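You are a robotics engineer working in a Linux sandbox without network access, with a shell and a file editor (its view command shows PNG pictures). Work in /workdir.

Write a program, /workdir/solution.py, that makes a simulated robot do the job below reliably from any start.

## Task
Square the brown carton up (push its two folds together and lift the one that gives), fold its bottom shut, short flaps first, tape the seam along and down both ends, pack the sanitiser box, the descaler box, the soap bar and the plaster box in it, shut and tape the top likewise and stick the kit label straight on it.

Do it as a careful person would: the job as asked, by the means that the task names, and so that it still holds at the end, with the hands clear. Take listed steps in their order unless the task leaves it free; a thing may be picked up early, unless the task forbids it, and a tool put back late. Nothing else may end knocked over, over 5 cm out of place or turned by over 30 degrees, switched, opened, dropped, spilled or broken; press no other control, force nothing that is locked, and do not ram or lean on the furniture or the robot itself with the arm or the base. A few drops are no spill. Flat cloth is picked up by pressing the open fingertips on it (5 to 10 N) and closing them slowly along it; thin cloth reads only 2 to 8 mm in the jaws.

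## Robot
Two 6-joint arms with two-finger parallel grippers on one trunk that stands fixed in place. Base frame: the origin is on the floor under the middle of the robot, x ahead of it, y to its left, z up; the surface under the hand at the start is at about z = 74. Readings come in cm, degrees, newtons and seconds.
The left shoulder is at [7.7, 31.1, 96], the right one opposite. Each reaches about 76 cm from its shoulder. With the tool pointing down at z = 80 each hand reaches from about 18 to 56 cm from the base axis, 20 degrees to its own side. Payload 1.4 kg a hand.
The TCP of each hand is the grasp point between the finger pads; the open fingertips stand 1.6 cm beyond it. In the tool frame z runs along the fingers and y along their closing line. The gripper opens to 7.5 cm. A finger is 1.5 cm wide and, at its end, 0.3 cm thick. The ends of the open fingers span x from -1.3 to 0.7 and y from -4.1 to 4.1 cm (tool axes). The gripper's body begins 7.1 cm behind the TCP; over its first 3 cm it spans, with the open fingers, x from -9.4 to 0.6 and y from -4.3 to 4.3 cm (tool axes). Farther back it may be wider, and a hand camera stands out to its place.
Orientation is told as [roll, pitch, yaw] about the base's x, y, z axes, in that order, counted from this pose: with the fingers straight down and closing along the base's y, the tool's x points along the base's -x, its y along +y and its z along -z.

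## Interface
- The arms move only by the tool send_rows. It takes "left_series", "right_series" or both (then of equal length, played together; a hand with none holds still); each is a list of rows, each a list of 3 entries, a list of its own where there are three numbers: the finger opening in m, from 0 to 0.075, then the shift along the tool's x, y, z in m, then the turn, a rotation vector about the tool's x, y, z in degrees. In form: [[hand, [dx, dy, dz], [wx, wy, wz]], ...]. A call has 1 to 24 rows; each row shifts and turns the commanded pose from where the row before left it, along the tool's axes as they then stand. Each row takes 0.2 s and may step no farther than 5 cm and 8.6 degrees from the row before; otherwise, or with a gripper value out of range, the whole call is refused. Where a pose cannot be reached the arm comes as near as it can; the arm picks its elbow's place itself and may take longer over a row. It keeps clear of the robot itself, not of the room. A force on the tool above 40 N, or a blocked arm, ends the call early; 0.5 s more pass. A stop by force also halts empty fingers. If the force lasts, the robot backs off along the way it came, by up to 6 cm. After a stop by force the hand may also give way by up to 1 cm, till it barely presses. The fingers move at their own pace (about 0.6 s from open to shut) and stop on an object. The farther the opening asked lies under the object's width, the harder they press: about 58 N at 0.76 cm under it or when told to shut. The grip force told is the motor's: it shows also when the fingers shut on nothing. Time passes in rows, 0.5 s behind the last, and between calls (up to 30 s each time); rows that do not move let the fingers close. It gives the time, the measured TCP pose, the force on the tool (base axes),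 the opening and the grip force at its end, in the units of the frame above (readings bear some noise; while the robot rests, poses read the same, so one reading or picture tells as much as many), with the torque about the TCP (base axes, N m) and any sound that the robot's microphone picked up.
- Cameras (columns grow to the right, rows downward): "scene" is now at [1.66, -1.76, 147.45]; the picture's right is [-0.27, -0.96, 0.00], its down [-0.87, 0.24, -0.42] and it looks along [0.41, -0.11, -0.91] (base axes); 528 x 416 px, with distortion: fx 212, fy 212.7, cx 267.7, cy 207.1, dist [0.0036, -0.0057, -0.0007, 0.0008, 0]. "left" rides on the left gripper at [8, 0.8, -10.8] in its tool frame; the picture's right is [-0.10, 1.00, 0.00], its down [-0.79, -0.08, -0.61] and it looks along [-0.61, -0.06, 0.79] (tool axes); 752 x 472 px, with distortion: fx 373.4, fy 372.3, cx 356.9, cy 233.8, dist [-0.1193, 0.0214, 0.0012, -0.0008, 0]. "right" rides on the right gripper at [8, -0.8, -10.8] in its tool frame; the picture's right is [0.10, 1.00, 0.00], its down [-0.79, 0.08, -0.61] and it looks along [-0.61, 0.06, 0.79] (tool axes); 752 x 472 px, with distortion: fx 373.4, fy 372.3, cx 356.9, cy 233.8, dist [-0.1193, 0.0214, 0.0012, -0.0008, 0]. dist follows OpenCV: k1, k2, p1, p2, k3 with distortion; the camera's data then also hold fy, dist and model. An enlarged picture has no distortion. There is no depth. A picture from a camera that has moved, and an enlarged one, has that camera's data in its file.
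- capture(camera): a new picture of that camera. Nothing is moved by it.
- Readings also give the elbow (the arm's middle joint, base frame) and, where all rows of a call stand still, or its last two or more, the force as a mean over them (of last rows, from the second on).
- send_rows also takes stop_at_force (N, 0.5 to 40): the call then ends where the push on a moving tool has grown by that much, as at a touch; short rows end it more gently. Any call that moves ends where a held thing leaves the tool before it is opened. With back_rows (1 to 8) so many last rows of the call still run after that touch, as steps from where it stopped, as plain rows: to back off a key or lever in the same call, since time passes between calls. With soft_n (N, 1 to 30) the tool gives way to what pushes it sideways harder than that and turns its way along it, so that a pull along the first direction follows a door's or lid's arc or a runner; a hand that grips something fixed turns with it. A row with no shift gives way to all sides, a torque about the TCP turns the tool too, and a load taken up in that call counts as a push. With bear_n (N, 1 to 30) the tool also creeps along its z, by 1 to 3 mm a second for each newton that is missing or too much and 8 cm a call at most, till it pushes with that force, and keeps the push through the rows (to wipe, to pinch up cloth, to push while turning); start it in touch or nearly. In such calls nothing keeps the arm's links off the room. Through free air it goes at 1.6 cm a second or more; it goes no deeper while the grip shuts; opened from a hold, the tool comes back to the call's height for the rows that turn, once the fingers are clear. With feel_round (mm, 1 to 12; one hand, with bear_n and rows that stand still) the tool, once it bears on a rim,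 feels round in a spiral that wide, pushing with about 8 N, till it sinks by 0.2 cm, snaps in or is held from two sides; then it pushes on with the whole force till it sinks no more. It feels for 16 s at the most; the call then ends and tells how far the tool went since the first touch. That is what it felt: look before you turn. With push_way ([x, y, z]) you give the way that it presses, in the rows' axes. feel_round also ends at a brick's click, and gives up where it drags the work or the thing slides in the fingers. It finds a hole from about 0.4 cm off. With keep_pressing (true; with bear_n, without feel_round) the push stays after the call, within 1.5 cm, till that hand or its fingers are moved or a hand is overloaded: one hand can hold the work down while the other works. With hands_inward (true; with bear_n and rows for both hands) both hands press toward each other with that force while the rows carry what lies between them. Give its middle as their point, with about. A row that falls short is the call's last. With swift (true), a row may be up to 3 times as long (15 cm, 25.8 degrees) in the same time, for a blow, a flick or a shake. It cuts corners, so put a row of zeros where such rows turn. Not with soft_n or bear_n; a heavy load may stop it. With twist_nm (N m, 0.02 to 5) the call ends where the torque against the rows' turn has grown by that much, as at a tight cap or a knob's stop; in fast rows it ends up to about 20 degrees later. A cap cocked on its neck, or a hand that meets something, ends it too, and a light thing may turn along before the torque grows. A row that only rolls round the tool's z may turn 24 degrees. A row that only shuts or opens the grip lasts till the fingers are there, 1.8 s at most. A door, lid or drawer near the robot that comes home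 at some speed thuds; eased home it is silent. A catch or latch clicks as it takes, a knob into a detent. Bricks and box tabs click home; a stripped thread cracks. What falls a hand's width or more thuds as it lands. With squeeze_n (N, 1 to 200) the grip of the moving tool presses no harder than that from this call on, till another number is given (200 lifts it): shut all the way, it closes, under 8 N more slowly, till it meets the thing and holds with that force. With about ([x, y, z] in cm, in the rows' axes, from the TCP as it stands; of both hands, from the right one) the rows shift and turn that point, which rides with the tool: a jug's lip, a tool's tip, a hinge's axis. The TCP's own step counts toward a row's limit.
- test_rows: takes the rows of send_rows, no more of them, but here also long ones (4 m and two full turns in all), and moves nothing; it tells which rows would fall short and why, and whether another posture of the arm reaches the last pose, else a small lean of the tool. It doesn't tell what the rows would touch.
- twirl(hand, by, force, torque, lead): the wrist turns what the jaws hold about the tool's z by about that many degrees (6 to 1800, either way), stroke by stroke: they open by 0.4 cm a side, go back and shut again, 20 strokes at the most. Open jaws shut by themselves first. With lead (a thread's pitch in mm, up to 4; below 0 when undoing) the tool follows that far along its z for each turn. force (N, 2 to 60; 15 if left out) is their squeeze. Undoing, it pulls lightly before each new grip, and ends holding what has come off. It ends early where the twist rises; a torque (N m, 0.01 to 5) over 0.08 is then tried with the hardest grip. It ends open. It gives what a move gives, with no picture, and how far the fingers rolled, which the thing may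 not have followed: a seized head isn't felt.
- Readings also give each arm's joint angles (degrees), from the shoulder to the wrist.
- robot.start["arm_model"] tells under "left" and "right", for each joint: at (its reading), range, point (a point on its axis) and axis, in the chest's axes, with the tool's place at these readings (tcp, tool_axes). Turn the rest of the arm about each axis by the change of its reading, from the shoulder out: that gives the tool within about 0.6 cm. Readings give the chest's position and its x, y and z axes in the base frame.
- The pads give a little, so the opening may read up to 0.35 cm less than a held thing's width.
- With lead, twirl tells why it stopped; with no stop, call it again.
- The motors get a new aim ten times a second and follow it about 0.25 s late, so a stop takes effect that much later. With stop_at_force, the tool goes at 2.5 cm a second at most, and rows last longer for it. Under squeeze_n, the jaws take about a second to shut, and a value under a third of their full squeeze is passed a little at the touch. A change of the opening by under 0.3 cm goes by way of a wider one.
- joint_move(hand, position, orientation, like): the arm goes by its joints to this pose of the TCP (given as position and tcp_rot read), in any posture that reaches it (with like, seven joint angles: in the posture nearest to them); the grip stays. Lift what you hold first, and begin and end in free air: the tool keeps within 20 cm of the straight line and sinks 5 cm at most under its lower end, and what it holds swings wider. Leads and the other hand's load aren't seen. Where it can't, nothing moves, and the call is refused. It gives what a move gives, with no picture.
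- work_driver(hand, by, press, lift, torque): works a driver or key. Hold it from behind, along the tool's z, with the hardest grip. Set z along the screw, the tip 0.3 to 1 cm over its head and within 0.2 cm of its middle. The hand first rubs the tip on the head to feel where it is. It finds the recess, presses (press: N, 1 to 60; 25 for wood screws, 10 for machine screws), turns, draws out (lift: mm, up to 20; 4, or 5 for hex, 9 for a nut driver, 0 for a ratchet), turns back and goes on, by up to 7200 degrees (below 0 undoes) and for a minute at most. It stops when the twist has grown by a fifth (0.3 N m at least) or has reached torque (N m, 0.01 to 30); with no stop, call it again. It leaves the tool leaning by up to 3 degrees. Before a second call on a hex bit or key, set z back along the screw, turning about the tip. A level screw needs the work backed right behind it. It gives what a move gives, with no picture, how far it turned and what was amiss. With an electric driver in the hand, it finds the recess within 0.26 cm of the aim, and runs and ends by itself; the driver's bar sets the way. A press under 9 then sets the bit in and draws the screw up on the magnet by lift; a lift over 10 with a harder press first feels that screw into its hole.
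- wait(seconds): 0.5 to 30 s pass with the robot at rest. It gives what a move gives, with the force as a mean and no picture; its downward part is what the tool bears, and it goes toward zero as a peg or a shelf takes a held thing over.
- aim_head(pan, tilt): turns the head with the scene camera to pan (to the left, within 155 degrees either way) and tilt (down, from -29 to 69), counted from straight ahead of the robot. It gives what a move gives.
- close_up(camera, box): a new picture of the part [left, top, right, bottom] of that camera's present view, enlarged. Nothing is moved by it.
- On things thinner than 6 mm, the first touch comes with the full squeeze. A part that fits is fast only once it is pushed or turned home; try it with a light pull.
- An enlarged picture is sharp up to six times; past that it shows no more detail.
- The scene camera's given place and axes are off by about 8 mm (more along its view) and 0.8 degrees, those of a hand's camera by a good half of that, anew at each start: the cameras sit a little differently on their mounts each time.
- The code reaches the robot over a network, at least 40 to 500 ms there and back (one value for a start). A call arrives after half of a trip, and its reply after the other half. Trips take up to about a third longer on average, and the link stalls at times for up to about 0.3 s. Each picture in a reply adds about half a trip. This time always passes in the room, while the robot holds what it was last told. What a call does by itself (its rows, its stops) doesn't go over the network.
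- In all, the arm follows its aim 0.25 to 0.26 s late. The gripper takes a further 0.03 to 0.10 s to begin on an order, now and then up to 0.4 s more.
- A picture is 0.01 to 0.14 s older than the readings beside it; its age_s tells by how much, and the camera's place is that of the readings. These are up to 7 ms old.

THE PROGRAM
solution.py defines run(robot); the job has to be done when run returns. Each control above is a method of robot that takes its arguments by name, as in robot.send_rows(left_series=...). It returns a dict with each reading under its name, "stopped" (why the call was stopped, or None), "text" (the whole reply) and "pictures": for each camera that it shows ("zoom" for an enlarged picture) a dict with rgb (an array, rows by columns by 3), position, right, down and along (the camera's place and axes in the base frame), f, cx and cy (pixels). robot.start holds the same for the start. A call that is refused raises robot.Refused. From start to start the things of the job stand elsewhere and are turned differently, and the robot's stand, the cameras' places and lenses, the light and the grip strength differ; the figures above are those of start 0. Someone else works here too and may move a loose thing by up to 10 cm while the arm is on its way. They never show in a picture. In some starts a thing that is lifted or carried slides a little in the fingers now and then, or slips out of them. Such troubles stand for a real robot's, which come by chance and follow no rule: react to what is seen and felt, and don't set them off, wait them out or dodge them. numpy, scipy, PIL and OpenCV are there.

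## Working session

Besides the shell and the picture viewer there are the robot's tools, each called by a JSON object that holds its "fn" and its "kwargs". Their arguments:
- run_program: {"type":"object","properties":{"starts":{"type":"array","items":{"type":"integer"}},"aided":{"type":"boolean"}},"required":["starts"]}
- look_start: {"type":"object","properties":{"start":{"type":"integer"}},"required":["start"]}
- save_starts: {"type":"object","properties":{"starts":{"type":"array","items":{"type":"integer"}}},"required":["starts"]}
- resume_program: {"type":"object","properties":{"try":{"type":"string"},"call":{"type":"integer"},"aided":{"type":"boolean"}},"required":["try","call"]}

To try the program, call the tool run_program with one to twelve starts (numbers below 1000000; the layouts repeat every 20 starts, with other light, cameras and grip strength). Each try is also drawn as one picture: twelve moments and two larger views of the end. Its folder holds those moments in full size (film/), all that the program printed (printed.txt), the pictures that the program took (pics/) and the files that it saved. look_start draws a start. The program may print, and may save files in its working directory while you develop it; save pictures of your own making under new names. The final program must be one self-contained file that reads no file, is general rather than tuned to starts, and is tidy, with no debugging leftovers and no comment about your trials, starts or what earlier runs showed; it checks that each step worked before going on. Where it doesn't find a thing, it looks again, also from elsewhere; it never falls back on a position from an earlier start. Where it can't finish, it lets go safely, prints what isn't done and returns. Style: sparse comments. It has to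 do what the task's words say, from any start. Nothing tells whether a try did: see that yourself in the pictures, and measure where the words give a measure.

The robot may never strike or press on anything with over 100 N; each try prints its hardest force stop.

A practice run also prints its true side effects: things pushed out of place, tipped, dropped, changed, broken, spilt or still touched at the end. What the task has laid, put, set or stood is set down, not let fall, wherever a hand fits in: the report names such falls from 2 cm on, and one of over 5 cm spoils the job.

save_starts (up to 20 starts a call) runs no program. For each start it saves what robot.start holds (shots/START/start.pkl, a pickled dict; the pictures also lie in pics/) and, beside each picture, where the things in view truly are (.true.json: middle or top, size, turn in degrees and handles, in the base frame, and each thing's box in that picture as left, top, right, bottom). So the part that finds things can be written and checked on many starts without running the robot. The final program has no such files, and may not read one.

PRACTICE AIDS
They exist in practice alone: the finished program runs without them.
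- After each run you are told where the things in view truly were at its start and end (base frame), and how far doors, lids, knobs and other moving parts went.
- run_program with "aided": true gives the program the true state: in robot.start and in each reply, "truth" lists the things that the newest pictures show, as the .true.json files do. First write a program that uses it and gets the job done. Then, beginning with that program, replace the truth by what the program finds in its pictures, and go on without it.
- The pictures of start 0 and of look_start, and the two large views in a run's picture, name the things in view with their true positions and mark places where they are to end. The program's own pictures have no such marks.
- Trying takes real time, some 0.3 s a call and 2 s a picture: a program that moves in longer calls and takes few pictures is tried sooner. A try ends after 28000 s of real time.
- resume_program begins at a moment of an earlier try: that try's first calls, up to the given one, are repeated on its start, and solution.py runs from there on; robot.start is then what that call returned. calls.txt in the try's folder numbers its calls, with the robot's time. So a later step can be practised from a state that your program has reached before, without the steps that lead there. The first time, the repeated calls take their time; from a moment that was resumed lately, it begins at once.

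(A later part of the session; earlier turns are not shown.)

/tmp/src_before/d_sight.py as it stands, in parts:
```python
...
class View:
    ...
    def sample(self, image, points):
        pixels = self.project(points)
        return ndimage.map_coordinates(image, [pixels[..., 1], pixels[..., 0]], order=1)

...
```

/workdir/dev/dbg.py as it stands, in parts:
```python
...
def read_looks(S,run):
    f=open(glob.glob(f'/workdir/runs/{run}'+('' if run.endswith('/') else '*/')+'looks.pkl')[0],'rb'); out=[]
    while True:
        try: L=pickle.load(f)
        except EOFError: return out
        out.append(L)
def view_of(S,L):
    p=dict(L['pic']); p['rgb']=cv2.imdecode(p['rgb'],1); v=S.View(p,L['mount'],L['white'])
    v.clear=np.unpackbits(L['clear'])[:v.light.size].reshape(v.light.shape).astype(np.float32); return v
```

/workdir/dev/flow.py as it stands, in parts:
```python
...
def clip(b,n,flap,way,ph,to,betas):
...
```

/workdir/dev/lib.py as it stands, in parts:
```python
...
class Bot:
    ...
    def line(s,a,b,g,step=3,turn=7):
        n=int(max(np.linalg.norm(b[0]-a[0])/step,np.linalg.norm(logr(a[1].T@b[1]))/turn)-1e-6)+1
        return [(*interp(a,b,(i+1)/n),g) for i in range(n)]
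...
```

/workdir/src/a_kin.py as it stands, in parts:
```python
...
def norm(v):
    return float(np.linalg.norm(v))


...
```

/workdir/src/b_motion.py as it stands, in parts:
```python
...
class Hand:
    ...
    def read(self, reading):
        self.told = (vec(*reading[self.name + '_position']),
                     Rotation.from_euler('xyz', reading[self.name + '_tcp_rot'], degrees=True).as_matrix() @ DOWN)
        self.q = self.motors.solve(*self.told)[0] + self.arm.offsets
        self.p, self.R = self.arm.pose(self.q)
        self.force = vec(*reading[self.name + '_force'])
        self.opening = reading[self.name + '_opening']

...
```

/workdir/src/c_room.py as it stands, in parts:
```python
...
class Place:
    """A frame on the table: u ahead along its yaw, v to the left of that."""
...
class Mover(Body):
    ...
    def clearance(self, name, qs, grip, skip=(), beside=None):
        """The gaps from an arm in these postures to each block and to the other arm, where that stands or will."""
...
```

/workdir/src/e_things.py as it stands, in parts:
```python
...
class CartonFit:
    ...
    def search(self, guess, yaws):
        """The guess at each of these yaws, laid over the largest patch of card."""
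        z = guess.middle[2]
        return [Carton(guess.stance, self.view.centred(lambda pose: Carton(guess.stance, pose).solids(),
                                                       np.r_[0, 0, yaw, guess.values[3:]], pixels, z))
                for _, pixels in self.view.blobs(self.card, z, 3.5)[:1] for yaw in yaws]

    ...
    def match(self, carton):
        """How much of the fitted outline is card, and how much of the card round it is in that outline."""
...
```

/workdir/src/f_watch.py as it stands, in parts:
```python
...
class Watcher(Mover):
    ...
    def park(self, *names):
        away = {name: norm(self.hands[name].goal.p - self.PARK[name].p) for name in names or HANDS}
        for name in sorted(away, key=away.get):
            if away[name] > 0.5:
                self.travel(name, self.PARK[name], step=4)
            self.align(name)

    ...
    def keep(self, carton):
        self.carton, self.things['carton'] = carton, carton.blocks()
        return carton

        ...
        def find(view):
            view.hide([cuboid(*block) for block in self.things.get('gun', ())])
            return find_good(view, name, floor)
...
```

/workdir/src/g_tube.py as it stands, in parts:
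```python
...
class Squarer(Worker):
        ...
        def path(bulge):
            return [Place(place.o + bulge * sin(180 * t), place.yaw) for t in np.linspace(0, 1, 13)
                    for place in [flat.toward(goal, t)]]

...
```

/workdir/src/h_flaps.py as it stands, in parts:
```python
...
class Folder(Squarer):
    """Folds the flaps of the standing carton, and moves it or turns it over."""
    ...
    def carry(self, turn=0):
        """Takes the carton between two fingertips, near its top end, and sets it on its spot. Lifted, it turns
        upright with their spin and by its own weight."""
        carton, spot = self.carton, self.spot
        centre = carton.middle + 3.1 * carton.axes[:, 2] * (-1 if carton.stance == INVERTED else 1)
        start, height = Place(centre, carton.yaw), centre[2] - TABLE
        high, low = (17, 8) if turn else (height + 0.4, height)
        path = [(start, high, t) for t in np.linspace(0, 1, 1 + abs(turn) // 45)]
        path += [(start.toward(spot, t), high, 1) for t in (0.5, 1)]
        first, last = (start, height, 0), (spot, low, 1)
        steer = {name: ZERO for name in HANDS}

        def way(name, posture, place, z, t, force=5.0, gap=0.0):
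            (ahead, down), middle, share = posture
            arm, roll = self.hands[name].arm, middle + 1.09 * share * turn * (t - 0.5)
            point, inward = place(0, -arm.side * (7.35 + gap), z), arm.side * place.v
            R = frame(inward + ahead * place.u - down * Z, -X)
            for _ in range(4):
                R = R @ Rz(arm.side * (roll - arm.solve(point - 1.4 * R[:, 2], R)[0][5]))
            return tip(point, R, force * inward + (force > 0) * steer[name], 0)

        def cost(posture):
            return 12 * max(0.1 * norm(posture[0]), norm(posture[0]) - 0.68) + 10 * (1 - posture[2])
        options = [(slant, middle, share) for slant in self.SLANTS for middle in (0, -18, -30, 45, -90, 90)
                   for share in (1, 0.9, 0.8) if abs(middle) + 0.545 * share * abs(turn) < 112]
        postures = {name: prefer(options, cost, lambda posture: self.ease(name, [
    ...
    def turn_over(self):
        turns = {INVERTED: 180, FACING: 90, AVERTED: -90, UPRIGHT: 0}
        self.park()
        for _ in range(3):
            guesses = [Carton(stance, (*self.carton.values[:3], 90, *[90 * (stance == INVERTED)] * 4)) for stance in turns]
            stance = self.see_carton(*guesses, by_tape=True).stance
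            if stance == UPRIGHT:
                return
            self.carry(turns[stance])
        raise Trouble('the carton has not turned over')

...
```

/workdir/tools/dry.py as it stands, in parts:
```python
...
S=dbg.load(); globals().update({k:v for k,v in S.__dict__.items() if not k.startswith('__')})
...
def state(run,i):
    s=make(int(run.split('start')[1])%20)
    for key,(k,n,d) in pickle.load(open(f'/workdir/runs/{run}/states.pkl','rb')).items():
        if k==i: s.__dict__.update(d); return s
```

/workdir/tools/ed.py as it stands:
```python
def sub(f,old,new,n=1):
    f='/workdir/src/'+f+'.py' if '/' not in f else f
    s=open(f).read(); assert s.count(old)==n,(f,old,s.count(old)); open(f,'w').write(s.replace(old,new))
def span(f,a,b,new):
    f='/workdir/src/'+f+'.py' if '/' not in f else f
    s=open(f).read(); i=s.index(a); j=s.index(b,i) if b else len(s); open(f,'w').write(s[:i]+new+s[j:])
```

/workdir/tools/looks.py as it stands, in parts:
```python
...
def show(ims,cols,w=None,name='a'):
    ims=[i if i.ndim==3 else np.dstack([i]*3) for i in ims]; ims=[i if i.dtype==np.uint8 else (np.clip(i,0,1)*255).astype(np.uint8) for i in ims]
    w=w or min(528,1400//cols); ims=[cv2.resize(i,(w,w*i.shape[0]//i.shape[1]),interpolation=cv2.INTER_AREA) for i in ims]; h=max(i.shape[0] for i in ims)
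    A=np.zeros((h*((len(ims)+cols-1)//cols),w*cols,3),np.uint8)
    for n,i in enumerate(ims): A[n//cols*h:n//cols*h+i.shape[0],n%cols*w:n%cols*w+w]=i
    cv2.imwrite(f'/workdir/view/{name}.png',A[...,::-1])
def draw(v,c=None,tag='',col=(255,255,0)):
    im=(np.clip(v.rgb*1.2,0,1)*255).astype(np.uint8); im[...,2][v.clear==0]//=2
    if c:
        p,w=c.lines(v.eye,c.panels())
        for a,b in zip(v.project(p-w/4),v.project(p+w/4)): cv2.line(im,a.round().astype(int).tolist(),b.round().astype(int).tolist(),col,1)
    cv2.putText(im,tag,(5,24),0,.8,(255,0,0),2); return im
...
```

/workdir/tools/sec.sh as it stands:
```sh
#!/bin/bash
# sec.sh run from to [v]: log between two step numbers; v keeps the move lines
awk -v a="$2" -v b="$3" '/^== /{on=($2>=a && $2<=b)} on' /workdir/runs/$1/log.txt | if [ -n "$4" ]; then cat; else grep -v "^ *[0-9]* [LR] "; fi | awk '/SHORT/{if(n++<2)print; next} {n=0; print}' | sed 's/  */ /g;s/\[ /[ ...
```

```bash
cd /workdir; tools/sec.sh 117_start69 11 11 v | grep -E "^ *[0-9]+ [LR] |carry" | sed -E 's/ [a-z]+=[-0-9]+//g; s/ o 0\.0[0-9]?//' | awk '/carry/{n++} n<=3' | awk '/carry/{print; next} / L /{l=$0; next} / R /{ if (l ~ /up/ && l !~ /L \[[-0-9. ]* (1[0-9]|[2-9][0-9])(\.[0-9])? [-0-9.]*\] err/) {print l; } l=""}' | cut -c1-115 | head -40; cat dev/dbg_old.py | head -30; grep -n "331\|330" runs/117_start65/calls.txt | cut -c1-200
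```

```text
 carry 180
 337 L [-0.5 8.6 9.6] err [0.4 0.3 0.3] [0 0 1] F [-1 1 2] ld 0.9 C[44.8 -19.6 86.1] -15 up[0 0 -1]
 338 L [-0.5 8.6 9.6] err [0.3 0.1 0.4] [0 0 1] F [-1 7 2] ld 3.0 C[44.7 -19.6 86.1] -15 up[0 0 -1]
 339 L [-0.5 8.6 13.5] err [0.2 0.2 -0.6] [1 1 1] F [3 3 -3] ld 4.0 C[44.8 -19.3 89.6] -13 up[0 -0.1 -1]
 340 L [-0.5 8.6 17.5] err [0 0.2 -0.6] [1 1 0] F [2 6 -2] ld 4.6 C[44.9 -19.2 93.7] -11 up[0 -0.1 -1]
 341 L [-0.5 8.6 17.5] err [-0.2 0.2 -0.8] [1 2 0] F [0 5 -3] ld 5.1 C[44.7 -19.1 93.6] -12 up[0 -0.1 -1]
 342 L [-0.5 8.6 17.5] err [0.3 0.3 0.1] [0 -1 1] F [0 5 -3] ld 4.2 C[47.3 -20.2 93.3] -14 up[-0.7 0.2 -0.7]
 343 L [-0.5 8.6 17.5] err [0.3 0.2 0.5] [0 -1 1] F [-2 6 0] ld 2.8 C[45 -19.6 88] -16 up[0.1 -0.1 1]
 344 L [-0.5 8.6 17.5] err [-0.4 0.3 -0.8] [1 1 0] F [-2 7 0] ld 2.4 C[43 -19.1 87.7] -13 up[0.7 -0.2 0.7]
 345 L [-0.5 8.6 17.5] err [0.2 0.4 0.1] [0 -1 1] F [2 4 0] ld 2.4 C[42.7 -18.8 89.8] 14 up[0.9 -0.3 0.1]
 346 L [-1.1 8.7 17.5] err [0.4 0.5 0.2] [0 0 2] F [-1 8 0] ld 2.6 C[41.6 -18 89.7] -6 up[0.9 -0.4 0.2]
 347 L [-1.8 8.8 17.5] err [0.2 0.5 -0.6] [1 1 2] F [-1 6 -1] ld 2.7 C[40.5 -17.6 89.1] -26 up[0.8 -0.4 0.4]
 348 L [-1.8 8.8 13] err [0.2 0.6 0] [0 0 1] F [2 6 2] ld 3.0 C[40.5 -17.6 85.4] -29 up[0.8 -0.4 0.4]
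 349 L [-1.8 8.8 8.5] err [0 0.5 2] [-3 1 -1] F [-1 9 5] ld 3.1 C[40.1 -17.3 84.3] 60 up[0.9 -0.5 0]
 350 L [-1.8 8.8 8.5] err [0.4 0.7 1.4] [-2 0 0] F [-1 3 1] ld 1.8 C[40.1 -17.4 84.4] 61 up[0.9 -0.5 0]
 carry -90
 362 L [2.6 8.6 10.9] err [-0.2 0.3 -0.9] [1 2 1] F [3 0 0] ld 0.7 C[40.6 -16.7 84.4] 54 up[0.9 -0.4 0]
 363 L [2.6 8.6 10.9] err [-0.3 0.1 -0.8] [1 1 1] F [5 3 0] ld 2.7 C[40.6 -16.7 84.3] 62 up[0.9 -0.4 0]
 364 L [2.6 8.6 14.2] err [-0.6 0 -1.6] [2 2 1] F [2 5 -2] ld 4.1 C[40.4 -17 85.8] -32 up[0.8 -0.3 0.5]
 365 L [2.6 8.6 17.5] err [0.4 0.2 -0.2] [1 0 1] F [3 4 -2] ld 4.1 C[41.1 -17.1 89.6] -29 up[0.7 -0.3 0.6]
 366 L [2.6 8.6 17.5] err [0.3 0.2 -0.1] [1 0 1] F [2 3 -3] ld 4.0 C[41.7 -17.5 88.7] -26 up[0.4 -0.1 0.9]
 367 L [2.6 8.6 17.5] err [-0.1 0 -0.3] [0 1 0] F [6 2 0] ld 3.5 C[44.1 -19.3 87.4] -20 up[-0.5 0.4 0.8]
 368 L [2.6 8.6 17.5] err [-0.2 0.1 -0.4] [0 1 0] F [4 3 -1] ld 4.1 C[45.4 -19.8 88.7] 14 up[-0.9 0.5 0.2]
 369 L [2 8.1 17.5] err [-0.2 0.2 -0.3] [0 1 0] F [5 4 -1] ld 4.1 C[44.7 -20 88.7] 11 up[-0.9 0.5 0.2]
 370 L [1.4 7.5 17.5] err [-0.1 0.1 -0.2] [0 0 0] F [4 3 -1] ld 4.0 C[44.1 -20.3 88.8] 11 up[-0.9 0.5 0.2]
 371 L [1.4 7.5 13] err [0.7 0 1.9] [-2 -3 0] F [4 5 3] ld 3.6 C[44.2 -20.2 85.2] -41 up[-0.8 0.5 0.2]
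 372 L [1.4 7.5 8.5] err [1.5 0.5 2.8] [-3 -6 1] F [3 7 6] ld 6.4 C[45.1 -20.3 84.4] 53 up[-0.8 0.6 0]
 373 L [1.4 7.5 8.5] err [1 0.7 1.2] [-1 -4 1] F [1 0 2] ld 3.1 C[45 -20.4 84.4] 49 up[-0.8 0.6 0]
 carry 90
 386 L [-3.8 8.5 10.9] err [-0.3 0.4 -1.1] [1 1 1] F [3 0 -1] ld 1.5 C[45 -20.6 84.3] 51 up[-0.8 0.6 0]
 387 L [-3.8 8.5 10.9] err [-0.4 0.1 -1] [1 1 1] F [7 3 -1] ld 3.8 C[45 -20.6 84.3] 56 up[-0.8 0.6 0]
 388 L [-3.8 8.5 14.2] err [-1 0.1 -2.2] [3 3 1] F [3 5 -4] ld 5.2 C[45.3 -20.3 86.6] -5 up[-0.8 0.5 0.2]
 389 L [-3.8 8.5 17.5] err [0.7 0.3 0.8] [0 -2 1] F [3 3 -1] ld 4.7 C[45.4 -20.9 90.1] -53 up[-0.7 0.5 0.5]
 390 L [-3.8 8.5 17.5] err [0.6 0.2 0.9] [0 -1 1] F [4 2 -1] ld 4.0 C[44.9 -20.7 89.7] -53 up[-0.6 0.5 0.6]
 391 L [-3.8 8.5 17.5] err [-0.7 0 -0.9] [1 1 0] F [-2 5 0] ld 2.7 C[41 -18.1 87.1] -37 up[0.4 -0.1 0.9]
 392 L [-3.8 8.5 17.5] err [0.2 0.3 0.1] [0 -1 1] F [2 4 1] ld 2.9 C[40.6 -17.4 89.1] -37 up[0.7 -0.5 0.5]
 393 L [-4.7 8.2 17.5] err [-0.4 0.3 -1.4] [2 3 1] F [6 3 -2] ld 3.9 C[40.4 -18.2 88.1] -52 up[0.8 -0.3 0.5]
 394 L [-5.7 7.9 17.5] err [0.1 0.4 -0.3] [0 0 1] F [6 3 -1] ld 3.9 C[40.4 -18.1 88.5] -43 up[0.8 -0.3 0.5]
 395 L [-5.7 7.9 13] err [0.7 0.4 1.5] [-1 -3 1] F [3 6 2] ld 3.5 C[40.7 -17.8 85.3] -32 up[0.8 -0.4 0.5]
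 396 L [-5.7 7.9 8.5] err [0.6 0.6 1.3] [-2 -2 1] F [2 6 4] ld 4.1 C[40.3 -17.4 84.4] 60 up[0.9 -0.5 0]
# development only: logging wrapper round the program's classes
import json, glob, pickle, os, numpy as np

def load(ns):
    for f in sorted(glob.glob('/workdir/src/*.py')): exec(compile(open(f).read(),f,'exec'),ns)
    Body,rotvec=ns['Body'],ns['rotvec']
    log=open('log.txt','w'); rec=open('rec.jsonl','w')
    def P(*a): print(*a,file=log,flush=True)
    play=Body.play
    def play2(s,plans,**o):
        s.heard=[]; ok=play(s,plans,**o); r=s.reply
        for n,pl in plans.items():
            h=s.hands[n]; w=pl[-1][0]
            print(json.dumps({'h':n,'q':h.q.tolist(),'goal':h.arm.solve(w.p,w.R)[0].tolist(),'cmd':h.arm.solve(*pl[-1][1])[0].tolist(),'F':w.force.tolist(),'ok':ok}),file=rec,flush=True)
            if ns.get('VERBOSE',True) or not ok or 'snap' in ' '.join(s.heard): P(n[0].upper(),r['clock'],w.p.round(1),'err',(h.p-w.p).round(1),rotvec(h.R@w.R.T).round(),'F',h.force.round(),'o',h.opening,(r['stopped'] or '')[:260],' '.join(s.heard))
        return ok
    Body.play=play2
    def zoom(s,P_,w,cam='scene'):
        if os.getcwd()=='/tmp/dry': return
        p=s.robot.start['pictures'].get(cam) if cam=='scene' and not hasattr(s,'view') else None
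        p=p or getattr(s,'view',None) if cam=='scene' else s.robot.capture(camera=cam)['pictures'][cam]
        if p is None: p=s.view=s.robot.capture(camera=cam)['pictures'][cam]
        d=np.array(P_)-p['position']; z=d@p['along']
        u,v=p['cx']+p['f']*(d@p['right'])/z, p['cy']+p['f']*(d@p['down'])/z
        H,W=p['rgb'].shape[:2]; hh=w*H/W
        u=min(max(u,w),W-w); v=min(max(v,hh),H-hh)
        return s.call('close_up',camera=cam,box=[int(u-w),int(v-hh),int(u+w),int(v+hh)])
    def truth(s,show=True):
        T={t['name'].replace('brown carton','').strip() or 'C':t for t in s.reply.get('truth') or []}
        c=T.get('C')
330:330 742.2 s send_rows
331:331 743.7 s send_rows
```

```bash
cd /workdir; cat > /tmp/a.py <<'E'
import re,glob,numpy as np
for f in sorted(glob.glob('runs/11[457]_*/log.txt')):
    t=open(f).read(); m=re.search(r'== 11 turn_over.*?(?===|\Z)',t[t.find('== 11 '):][:200000].replace('== 11','XX',1).join(['== 11 turn_over','']),re.S) if '== 11 ' in t else None
    if '== 11 ' not in t: continue
    sec=t[t.find('== 11 ')+5:]; sec=sec[:sec.find('\n== ')] if '\n== ' in sec else sec
    for part in sec.split('   carry ')[1:3]:
        out=[]
        for l in part.split('\n'):
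            g=re.match(r' +\d+ L \[([^\]]*)\].*F \[([^\]]*)\].*up\[([^\]]*)\]',l)
            if g:
                p,F,u=(np.array(x.split(),float) for x in g.groups())
                if p[2]>17 and p[2]<18.5 and abs(p[1])<10: out.append(f'{np.degrees(np.arctan2(np.sign(u[0])*np.hypot(u[0],u[1]),u[2])):.0f}')
        print(f[5:16],part.split()[0],' '.join(out),re.findall(r'see#\d+ (\w+)',part)[:1])
E
python /tmp/a.py; cat > /tmp/b.py <<'E'
import sys; sys.path.insert(0,'/workdir/tools')
from dry import *
for run in '117_start65','117_start69','117_start66':
    s=state(run,11); L=[l for l in dbg.read_looks(S,run+'/') if l['i']==11]
    s.keep(L[1]['carton']); print(run,s.carton.values[:3],s.spot.o,s.spot.yaw)
    old=s.play
    def play(plans,**o):
        r=old(plans,**o); h=s.left
        if len(plans)==2 and h.goal.force.any(): 
            g=s.clearance(LEFT,[h.q],0); keys=[k for k,b in s.things.items() for _ in b]+['arm']
            if n[0]<3: print('  L q',h.q.round(),'R q',s.right.q.round(),{k:round(v,1) for k,v in zip(keys,g) if v<5 and k!='carton'})
            n[0]+=1
        return r
    n=[0]; s.play=play; s.carry(180)
E
python /tmp/b.py
```

```text
114_start20 180 180 180 -138 -25 25 37 26 18 ['upr']
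114_start22 180 180 180 -142 -30 17 18 13 8 ['fac']
114_start22 90 0 0 53 79 71 67 ['ave']
114_start23 180 -172 -172 -134 -46 6 44 36 26 ['inv']
114_start23 180 0 0 38 42 71 101 101 101 ['ave']
114_start24 90 180 -174 -128 -60 -52 -44 ['inv']
114_start24 180 0 0 40 39 66 96 96 96 ['fac']
114_start29 180 180 -172 -128 -19 25 59 54 44 ['inv']
114_start29 180 0 6 40 47 84 122 119 114 ['ave']
114_start31 180 180 -172 -135 -18 26 59 46 36 ['inv']
114_start31 180 -6 -6 37 53 96 140 140 136 ['inv']
114_start37 180 -167 -167 -142 -96 -45 -6 -6 8 ['inv']
114_start37 180 6 6 34 55 90 120 120 120 ['ave']
115_start46 180 180 180 -142 -90 11 25 22 17 ['upr']
115_start48 180 -172 -172 -142 -51 8 24 13 8 ['upr']
115_start50 180 180 180 -136 -18 25 67 60 53 ['upr']
115_start52 180 180 180 -144 13 44 53 48 48 ['upr']
115_start53 180 180 180 -120 8 46 62 40 31 ['upr']
115_start54 180 180 180 -136 -54 8 47 45 39 ['upr']
115_start55 180 180 -172 -134 -46 13 51 36 26 ['upr']
115_start56 180 -174 -174 -142 -38 8 42 44 44 ['upr']
115_start58 180 180 -174 -135 -24 18 53 46 36 ['upr']
115_start59 180 180 180 -147 -72 18 46 38 26 ['upr']
117_start60 180 180 180 -136 -26 19 59 58 53 ['ave']
117_start60 -90 34 25 -29 -72 -71 -72 ['fac']
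117_start62 180 180 -172 -128 -16 34 72 61 52 ['upr']
117_start63 90 180 -172 -102 -25 -17 -22 ['fac']
117_start63 90  ['fac']
117_start64 180 -172 180 -136 -13 30 67 66 61 ['ave']
117_start64 -90 84 60 -22 -62 -60 -60 ['upr']
117_start65 180 -172 ['inv']
117_start65 180 180 -172 ['inv']
117_start66 180 180 180 -143 -37 8 42 35 26 ['upr']
117_start69 180 180 180 -134 8 46 84 79 66 ['ave']
117_start69 -90 52 25 -39 -79 -79 -79 ['fac']
117_start70 180 180 180 -134 -25 24 37 26 25 ['upr']
117_start71 180 180 -172 -133 -25 22 55 48 39 ['upr']
117_start65 [ 40.9 -17.8 -13.1] [ 39. -18.  74.] -24.77777777777778
  L q [  46.   42.  130.  -58.   66. -108.] R q [-15.  24. 123.  37.  29. -98.] {}
  L q [  46.   33.  131.  -50.   66. -108.] R q [-15.  18. 119.  46.  29. -98.] {}
  L q [  46.   25.  130.  -42.   66. -108.] R q [-15.  14. 115.  55.  29. -98.] {}
117_start69 [ 44.8 -20.  -14.4] [ 42. -19.  74.] -25.555555555555557
  L q [  38.   49.  110.  -41.   49. -106.] R q [-17.  29. 114.  41.  29. -98.] {'plaster box': np.float64(4.7)}
  L q [  38.   42.  110.  -34.   49. -106.] R q [-17.  24. 110.  50.  29. -98.] {}
  L q [  38.   36.  109.  -27.   49. -106.] R q [-17.  20. 106.  58.  29. -98.] {}
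117_start66 [ 45.3 -19.1 -12.9] [ 43. -18.  74.] -24.77777777777778
  L q [ 38.  44.  93.   1.  49. -98.] R q [-16.  31. 111.  44.  29. -98.] {}
  L q [ 38.  40.  91.   8.  49. -98.] R q [-16.  26. 108.  52.  29. -98.] {}
  L q [ 38.  37.  87.  15.  49. -98.] R q [-16.  22. 103.  60.  29. -98.] {}
```

```bash
cd /workdir; cat > /tmp/e.py <<'E'
from ed import *
f='src/h_flaps.py'
sub(f,"np.linspace(0, 1, 1 + abs(turn) // 45)]","np.linspace(0, 1, 1 + -(-abs(turn) // 47))]".replace("1 + -(-abs(turn) // 47)","1 + (abs(turn) + 46) // 47"))
sub(f,"""            (ahead, down), middle, share = posture
            arm, roll = self.hands[name].arm, middle + 1.09 * share * turn * (t - 0.5)""","""            (ahead, down), middle = posture
            arm, roll = self.hands[name].arm, middle + turn * (t - 0.5)""")
sub(f,"""            return 12 * max(0.1 * norm(posture[0]), norm(posture[0]) - 0.68) + 10 * (1 - posture[2])
        options = [(slant, middle, share) for slant in self.SLANTS for middle in (0, -18, -30, 45, -90, 90)
                   for share in (1, 0.9, 0.8) if abs(middle) + 0.545 * share * abs(turn) < 112]""","""            return 12 * max(0.1 * norm(posture[0]), norm(posture[0]) - 0.68) + 0.005 * abs(posture[1])
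        options = [(slant, middle) for slant in self.SLANTS for middle in (0, -20, 20, -38, 38, -65, 65, -88, 88)
                   if abs(middle) + abs(turn) / 2 < 110]""")
sub(f,"""        turns = {INVERTED: 180, FACING: 90, AVERTED: -90, UPRIGHT: 0}
        self.park()
        for _ in range(3):""","""        turns = {INVERTED: 140, FACING: 40, AVERTED: -40, UPRIGHT: 0}
        self.park()
        for _ in range(3):""")
sub(f,"""        upright with their spin and by its own weight.\"\"\"""","""        upright, in part with their spin and in part by its own weight.\"\"\"""")
E
PYTHONPATH=tools python /tmp/e.py
cat > /tmp/b.py <<'E'
import sys; sys.path.insert(0,'/workdir/tools')
from dry import *
pf=S.prefer
def prefer(o,c,e,*a):
    o=list(o); r=pf(o,c,e,*a); print('   ',r,round(e(r),1),[(sl,round(max(e(x) for x in o if x[0]==sl))) for sl in Folder.SLANTS[:6]] if e(r)<4 or c(r)>1.5 else '',end=''); return r
S.prefer=prefer
for k in 65,69,66,60,71,62:
    run=f'117_start{k}'; s=state(run,11); L=[l for l in dbg.read_looks(S,run+'/') if l['i']==11]
    s.keep(L[1]['carton']); print('\n',k,s.carton.values[:3],s.spot.o[:2],end=''); s.carry(140)
E
python /tmp/b.py
```

```text
 65 [ 40.9 -17.8 -13.1] [ 39. -18.]    ((0.25, 0.5), -38) 6.6     ((0, 0.55), 0) 14 
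 69 [ 44.8 -20.  -14.4] [ 42. -19.]    ((0.4, 0.4), 0) 5.6     ((0, 0.55), 0) 14 
 66 [ 45.3 -19.1 -12.9] [ 43. -18.]    ((0.25, 0.5), 0) 7.6     ((0, 0.55), 0) 14 
 60 [ 45.9 -17.  -18.1] [ 43. -18.]    ((0.4, 0.4), -38) 11.1     ((0, 0.55), 0) 14 
 71 [ 45.5 -16.7 -13.7] [ 42. -19.]    ((0.25, 0.5), 0) 7.7     ((0, 0.55), 0) 11.9 
 62 [ 45.3 -18.6 -13.8] [ 43. -18.]    ((0.25, 0.5), 0) 10.6     ((0, 0.55), 0) 14 
```

```bash
cd /workdir; echo "### 64"; tools/sec.sh 117_start64 13 14 | grep -v -E "see#|settle" | cut -c1-110 | head -48; echo "### 60"; tools/sec.sh 117_start60 15 15 | grep -v -E "see#|settle" | cut -c1-130 | head -16
```

```text
### 64
== 13 pack sanitiser box call 429 t 902
 sanitiser box#80 [48.3 16.5] 91 err [-0.1 0] 0
 plaster box#81 [40.7 4] 96 err [-0.1 0] 0
 relay r [40 -37] 0 0 (0, 10)
 sanitiser box#82 [48.3 16.5] 91 err [-0.1 0] 0
 relay l [40.7 4] 276 0.8 (0, 0)
 sanitiser box#83 [40.7 4.5] 97 err [-0.1 0] 0
 relay r [40 -37] 0 0 (0, 10)
 sanitiser box#84 [41 -38.1] 5 err [-1.2 1.2] -6
 relay r [40 -37] 0 0 (0, 0)
 sanitiser box#86 [40.1 -38.7] 3 err [-1.1 1.3] -5
 descaler box#87 [49.1 4.5] 96 err [-0.1 0] 0
 relay l [40.7 4] 276 0.8 (0, 20)
!! pack, try 1: the sanitiser box cannot be brought in reach
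 packed#89 False
 sanitiser box#90 [40.1 -38.6] 5 err [-1.1 1.2] -7
 descaler box#91 [40.3 4.2] 97 err [-0.1 0] -1
 relay r [40 -16] -30 0 (0, 10)
 sanitiser box#92 [40.2 -38.8] 2 err [-1.2 1.4] -4
 soap bar#93 [39.9 16] 91 err [0 -0.1] 0
 relay l [40.7 4] 276 0.8 (0, 0)
 sanitiser box#94 [40.2 -38.7] 3 err [-1.2 1.3] -5
 soap bar#95 [40.8 4.3] 97 err [0 0] 0
 relay l [49.1 4.5] 276 0.8 (0, 20)
 sanitiser box#96 [40.3 -38.8] 2 err [-1.3 1.4] -4
 soap bar#97 [48.7 4.7] 97 err [0 0] 0
!! pack, try 2: the thing to be taken has been moved
 packed#100 False
 sanitiser box#101 [40 -38.6] 6 err [-1 1.2] -8
 soap bar#104 [39.8 6.6] 97 err [0 0] 0
 relay l [49.1 4.5] 276 0.8 (0, 20)
 sanitiser box#105 [40.2 -38.8] 2 err [-1.2 1.4] -4
 soap bar#106 [48.8 4.6] 97 err [0 0] 0
 relay l [40.7 4] 276 0.8 (0, 20)
 sanitiser box#107 [40.2 -38.7] 4 err [-1.2 1.3] -6
 soap bar#108 [40.1 4.3] 97 err [0 0] 0
 relay l [49.1 4.5] 276 0.8 (0, 20)
 sanitiser box#109 [40.2 -38.8] 2 err [-1.2 1.4] -4
 soap bar#110 [49 4.6] 97 err [0 0] -1
 relay l [40.7 4] 276 0.8 (0, 20)
 sanitiser box#111 [40.2 -38.8] 3 err [-1.2 1.4] -5
 soap bar#112 [40.6 4.2] 97 err [0 0] 0
 relay l [49.1 4.5] 276 0.8 (0, 20)
!! pack, try 3: the sanitiser box cannot be brought in reach
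GAVE UP 'pack' failed 3 times
== 14 pack descaler box call 738 t 1388
 descaler box#114 [41 -16] 148 err [-0.4 0.2] 0
 soap bar#115 [48.9 4.8] 97 err [0 0] -1
### 60
== 15 pack soap bar call 564 t 1211
 soap bar#94 [36.1 17.6] 85 err [-0.1 0] 0
 relay r [37 -34] -30 0 (0, 30)
 soap bar#95 [37.2 -34.1] 149 err [-0.1 0.2] 0
 STOP 598 stopped in row 8 (right hand): the held thing left the tool; the commanded pose is now the
!! pack, try 1: a move was stopped: stopped in row 8 (right hand): the held thing left the tool; the commanded pose is now the mea
 relay r [37.2 -34.1] 329 0 (np.float64(2.05), 6)
 packed#97 False sanitiser[1.9 3.3 2.5] 0 t5 descaler[2.1 -3.4 2.2] -1 t5
 soap bar#100 [72.2 -38.8] 85 err [-24.5 -1.1] 76
 plaster box#101 [35.6 5.6] 90 err [-0.1 0.1] 0
 relay r [37 -34] -60 0 (0, 0)
 soap bar#104 [72.2 -38.9] 86 err [-24.5 -1] 75
 soap bar#107 [72.2 -38.8] 85 err [-24.5 -1.1] 76
!! pack, try 2: the soap bar cannot be brought in reach
 packed#109 False sanitiser[1.9 3.3 2.5] 0 t5 descaler[2.1 -3.4 2.2] -1 t5
 soap bar#112 [72.2 -38.9] 83 err [-24.5 -1] 78
```

```bash
cd /workdir; cat > /tmp/a.py <<'E'
import sys; sys.path.insert(0,'/workdir/tools')
from looks import *
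ims=[]
for run,ks in ('117_start60/',(98,99)),('117_start63/',(-1,)):
    Ls=dbg.read_looks(S,run)
    if ks==(-1,): ks=[l['k'] for l in Ls if l['i']==10 and l['by'] in('seek','sweep','see_gun','<lambda>','_')][-4:][:1] or [[l['k'] for l in Ls if l['i']==10][-2]]
    for k in ks: ims.append(draw(dbg.view_of(S,Ls[k-1]),None,f"{run[-3:]} {k} {Ls[k-1]['by']}"))
show(ims,3,440)
E
python /tmp/a.py; tools/sec.sh 117_start63 10 10 v | grep -E "gun|heard|STOP|^ *[0-9]+ R" | sed -E 's/ [a-z]+=[-0-9]+//g; s/C\[.*//' | cut -c1-110 | head -16; grep -h -B3 "STOP.*held thing" runs/11[4-7]*/log.txt | grep -E "STOP" | cut -c1-70
```

```text
 tape gun#57 [45.3 -54.4] 0 err [-0.7 0.2] 0
 257 R [18.7 -34.1 10.2] err [-0.3 0 -0.3] [1 0 0] F [-4 3 -1] o 5.03 ld 1.0 
 259 R [18.7 -34.1 7.2] err [-0.3 0.1 -0.2] [0 0 0] F [-1 0 0] o 5.03 ld 1.1 
 260 R [18.7 -34.1 7.2] err [0 0 -0.2] [0 0 0] F [-3 2 0] o 5.03 ld 0.6 
 261 R [18.7 -34.1 7.2] err [0.1 0 0.1] [0 0 0] F [-3 2 1] o 5.03 ld 0.6 
 262 R [18.7 -34.1 2.2] err [-0.2 0 0] [0 0 0] F [0 0 1] o 5.03 ld 1.2 
 263 R [18.7 -34.1 2.2] err [0.2 0 -0.2] [0 0 0] F [-2 2 1] o 5.03 ld 0.6 
 264 R [18.7 -34.1 2.2] err [-0.2 0 -0.4] [0 0 0] F [1 -1 0] o 5.03 ld 0.9 
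 265 R [18.7 -34.1 2.2] err [-0.4 0 -0.3] [0 1 1] F [2 0 0] o 2.18 ld 0.9 
 266 R [18.7 -34.1 5.2] err [-0.2 -0.1 -0.6] [0 1 1] F [0 0 -6] o 2.18 ld 4.3 
 267 R [18 -36.3 5.2] err [-0.4 -0.1 -0.6] [0 1 0] F [4 -2 -5] o 2.18 ld 3.1 
 268 R [18 -36.3 4.2] err [0.2 -0.2 0.3] [-1 0 1] F [0 1 -4] o 2.18 ld 0.9 
 269 R [18 -36.3 4.2] err [0.2 -0.1 0] [0 0 0] F [-1 0 -3] o 2.18 ld 0.8 
 270 R [18 -36.3 4.2] err [-0.1 0 -0.3] [0 0 0] F [0 0 -4] o 2.18 ld 0.9 
 271 R [18 -36.3 2.2] err [-0.5 0 -0.4] [0 1 0] F [0 0 2] o 2.18 ld 1.4 
 272 R [18 -36.3 2.2] err [-0.3 0.3 -0.5] [1 0 0] F [0 0 2] o 4.98 ld 1.4 
   STOP 400 stopped in row 10 (right hand): the held thing left the to
   STOP 451 stopped in row 24 (right hand): the held thing left the to
   STOP 354 stopped in row 3 (right hand): the held thing left the too
   STOP 516 stopped in row 4 (left hand): the held thing left the tool
   STOP 318 stopped in row 1 (right hand): the held thing left the too
   STOP 628 stopped in row 10 (right hand): the held thing left the to
   STOP 955 stopped in row 23 (right hand): the held thing left the to
   STOP 598 stopped in row 8 (right hand): the held thing left the too
   STOP 311 stopped in row 18 (right hand): the held thing left the to
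   STOP 500 stopped in row 10 (left hand): the held thing left the too
```

View /workdir/view/a.png

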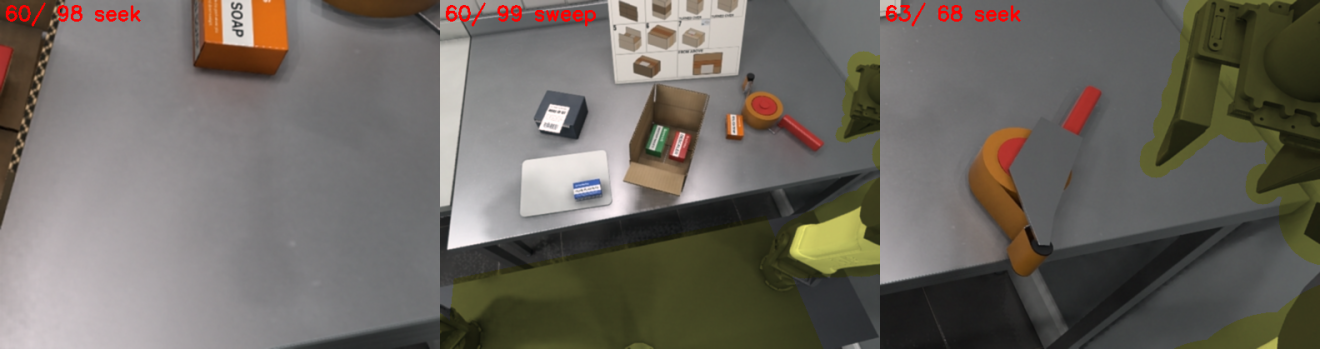

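```bash
cd /workdir
cat > /tmp/a.py <<'E'
import sys; sys.path.insert(0,'/workdir/tools')
from looks import *
ims=[]
for run in sorted(glob.glob('/workdir/runs/11[4-7]_*')):
    run=run.split('/')[-1]
    if 'held thing' not in open(f'/workdir/runs/{run}/log.txt').read(): continue
    Ls=dbg.read_looks(S,run+'/'); g=[(l['k'],l['T']['red tape gun']) for l in Ls if 'red tape gun' in l['T']]
    t=g[-1][1]; print(run,g[-1][0],{k:t[k] for k in('centre','yaw','tilt','handles')},[l.split()[1] for l in open(f'/workdir/runs/{run}/log.txt') if l.startswith('!!') and 'held' in l])
Ls=dbg.read_looks(S,'117_start63/'); L=Ls[67]; v=dbg.view_of(S,L); t=L['T']['red tape gun']; print(t)
h=np.array(t['handles'][0]); P=Place(h,t['yaw'])
a,b=np.meshgrid(np.arange(-9,28,.05),np.arange(11,-11,-.05)); pts=P.o+a[...,None]*P.u+b[...,None]*P.v+5*Z
im=np.dstack([v.sample(v.rgb[...,c],pts) for c in range(3)]); im=(np.clip(im*1.2,0,1)*255).astype(np.uint8).copy()
for x in range(-5,28,5): cv2.line(im,(int((x+9)*20),0),(int((x+9)*20),440),(255,255,0),1)
for y in (-10,-5,0,5,10): cv2.line(im,(0,int((11-y)*20)),(740,int((11-y)*20)),(255,255,0),1)
show([im],1,600)
E
python /tmp/a.py
```

```text
Traceback (most recent call last):
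  File "/tmp/a.py", line 4, in <module>
    for run in sorted(glob.glob('/workdir/runs/11[4-7]_*')):
                      ^^^^
NameError: name 'glob' is not defined. Did you forget to import 'glob'?
```

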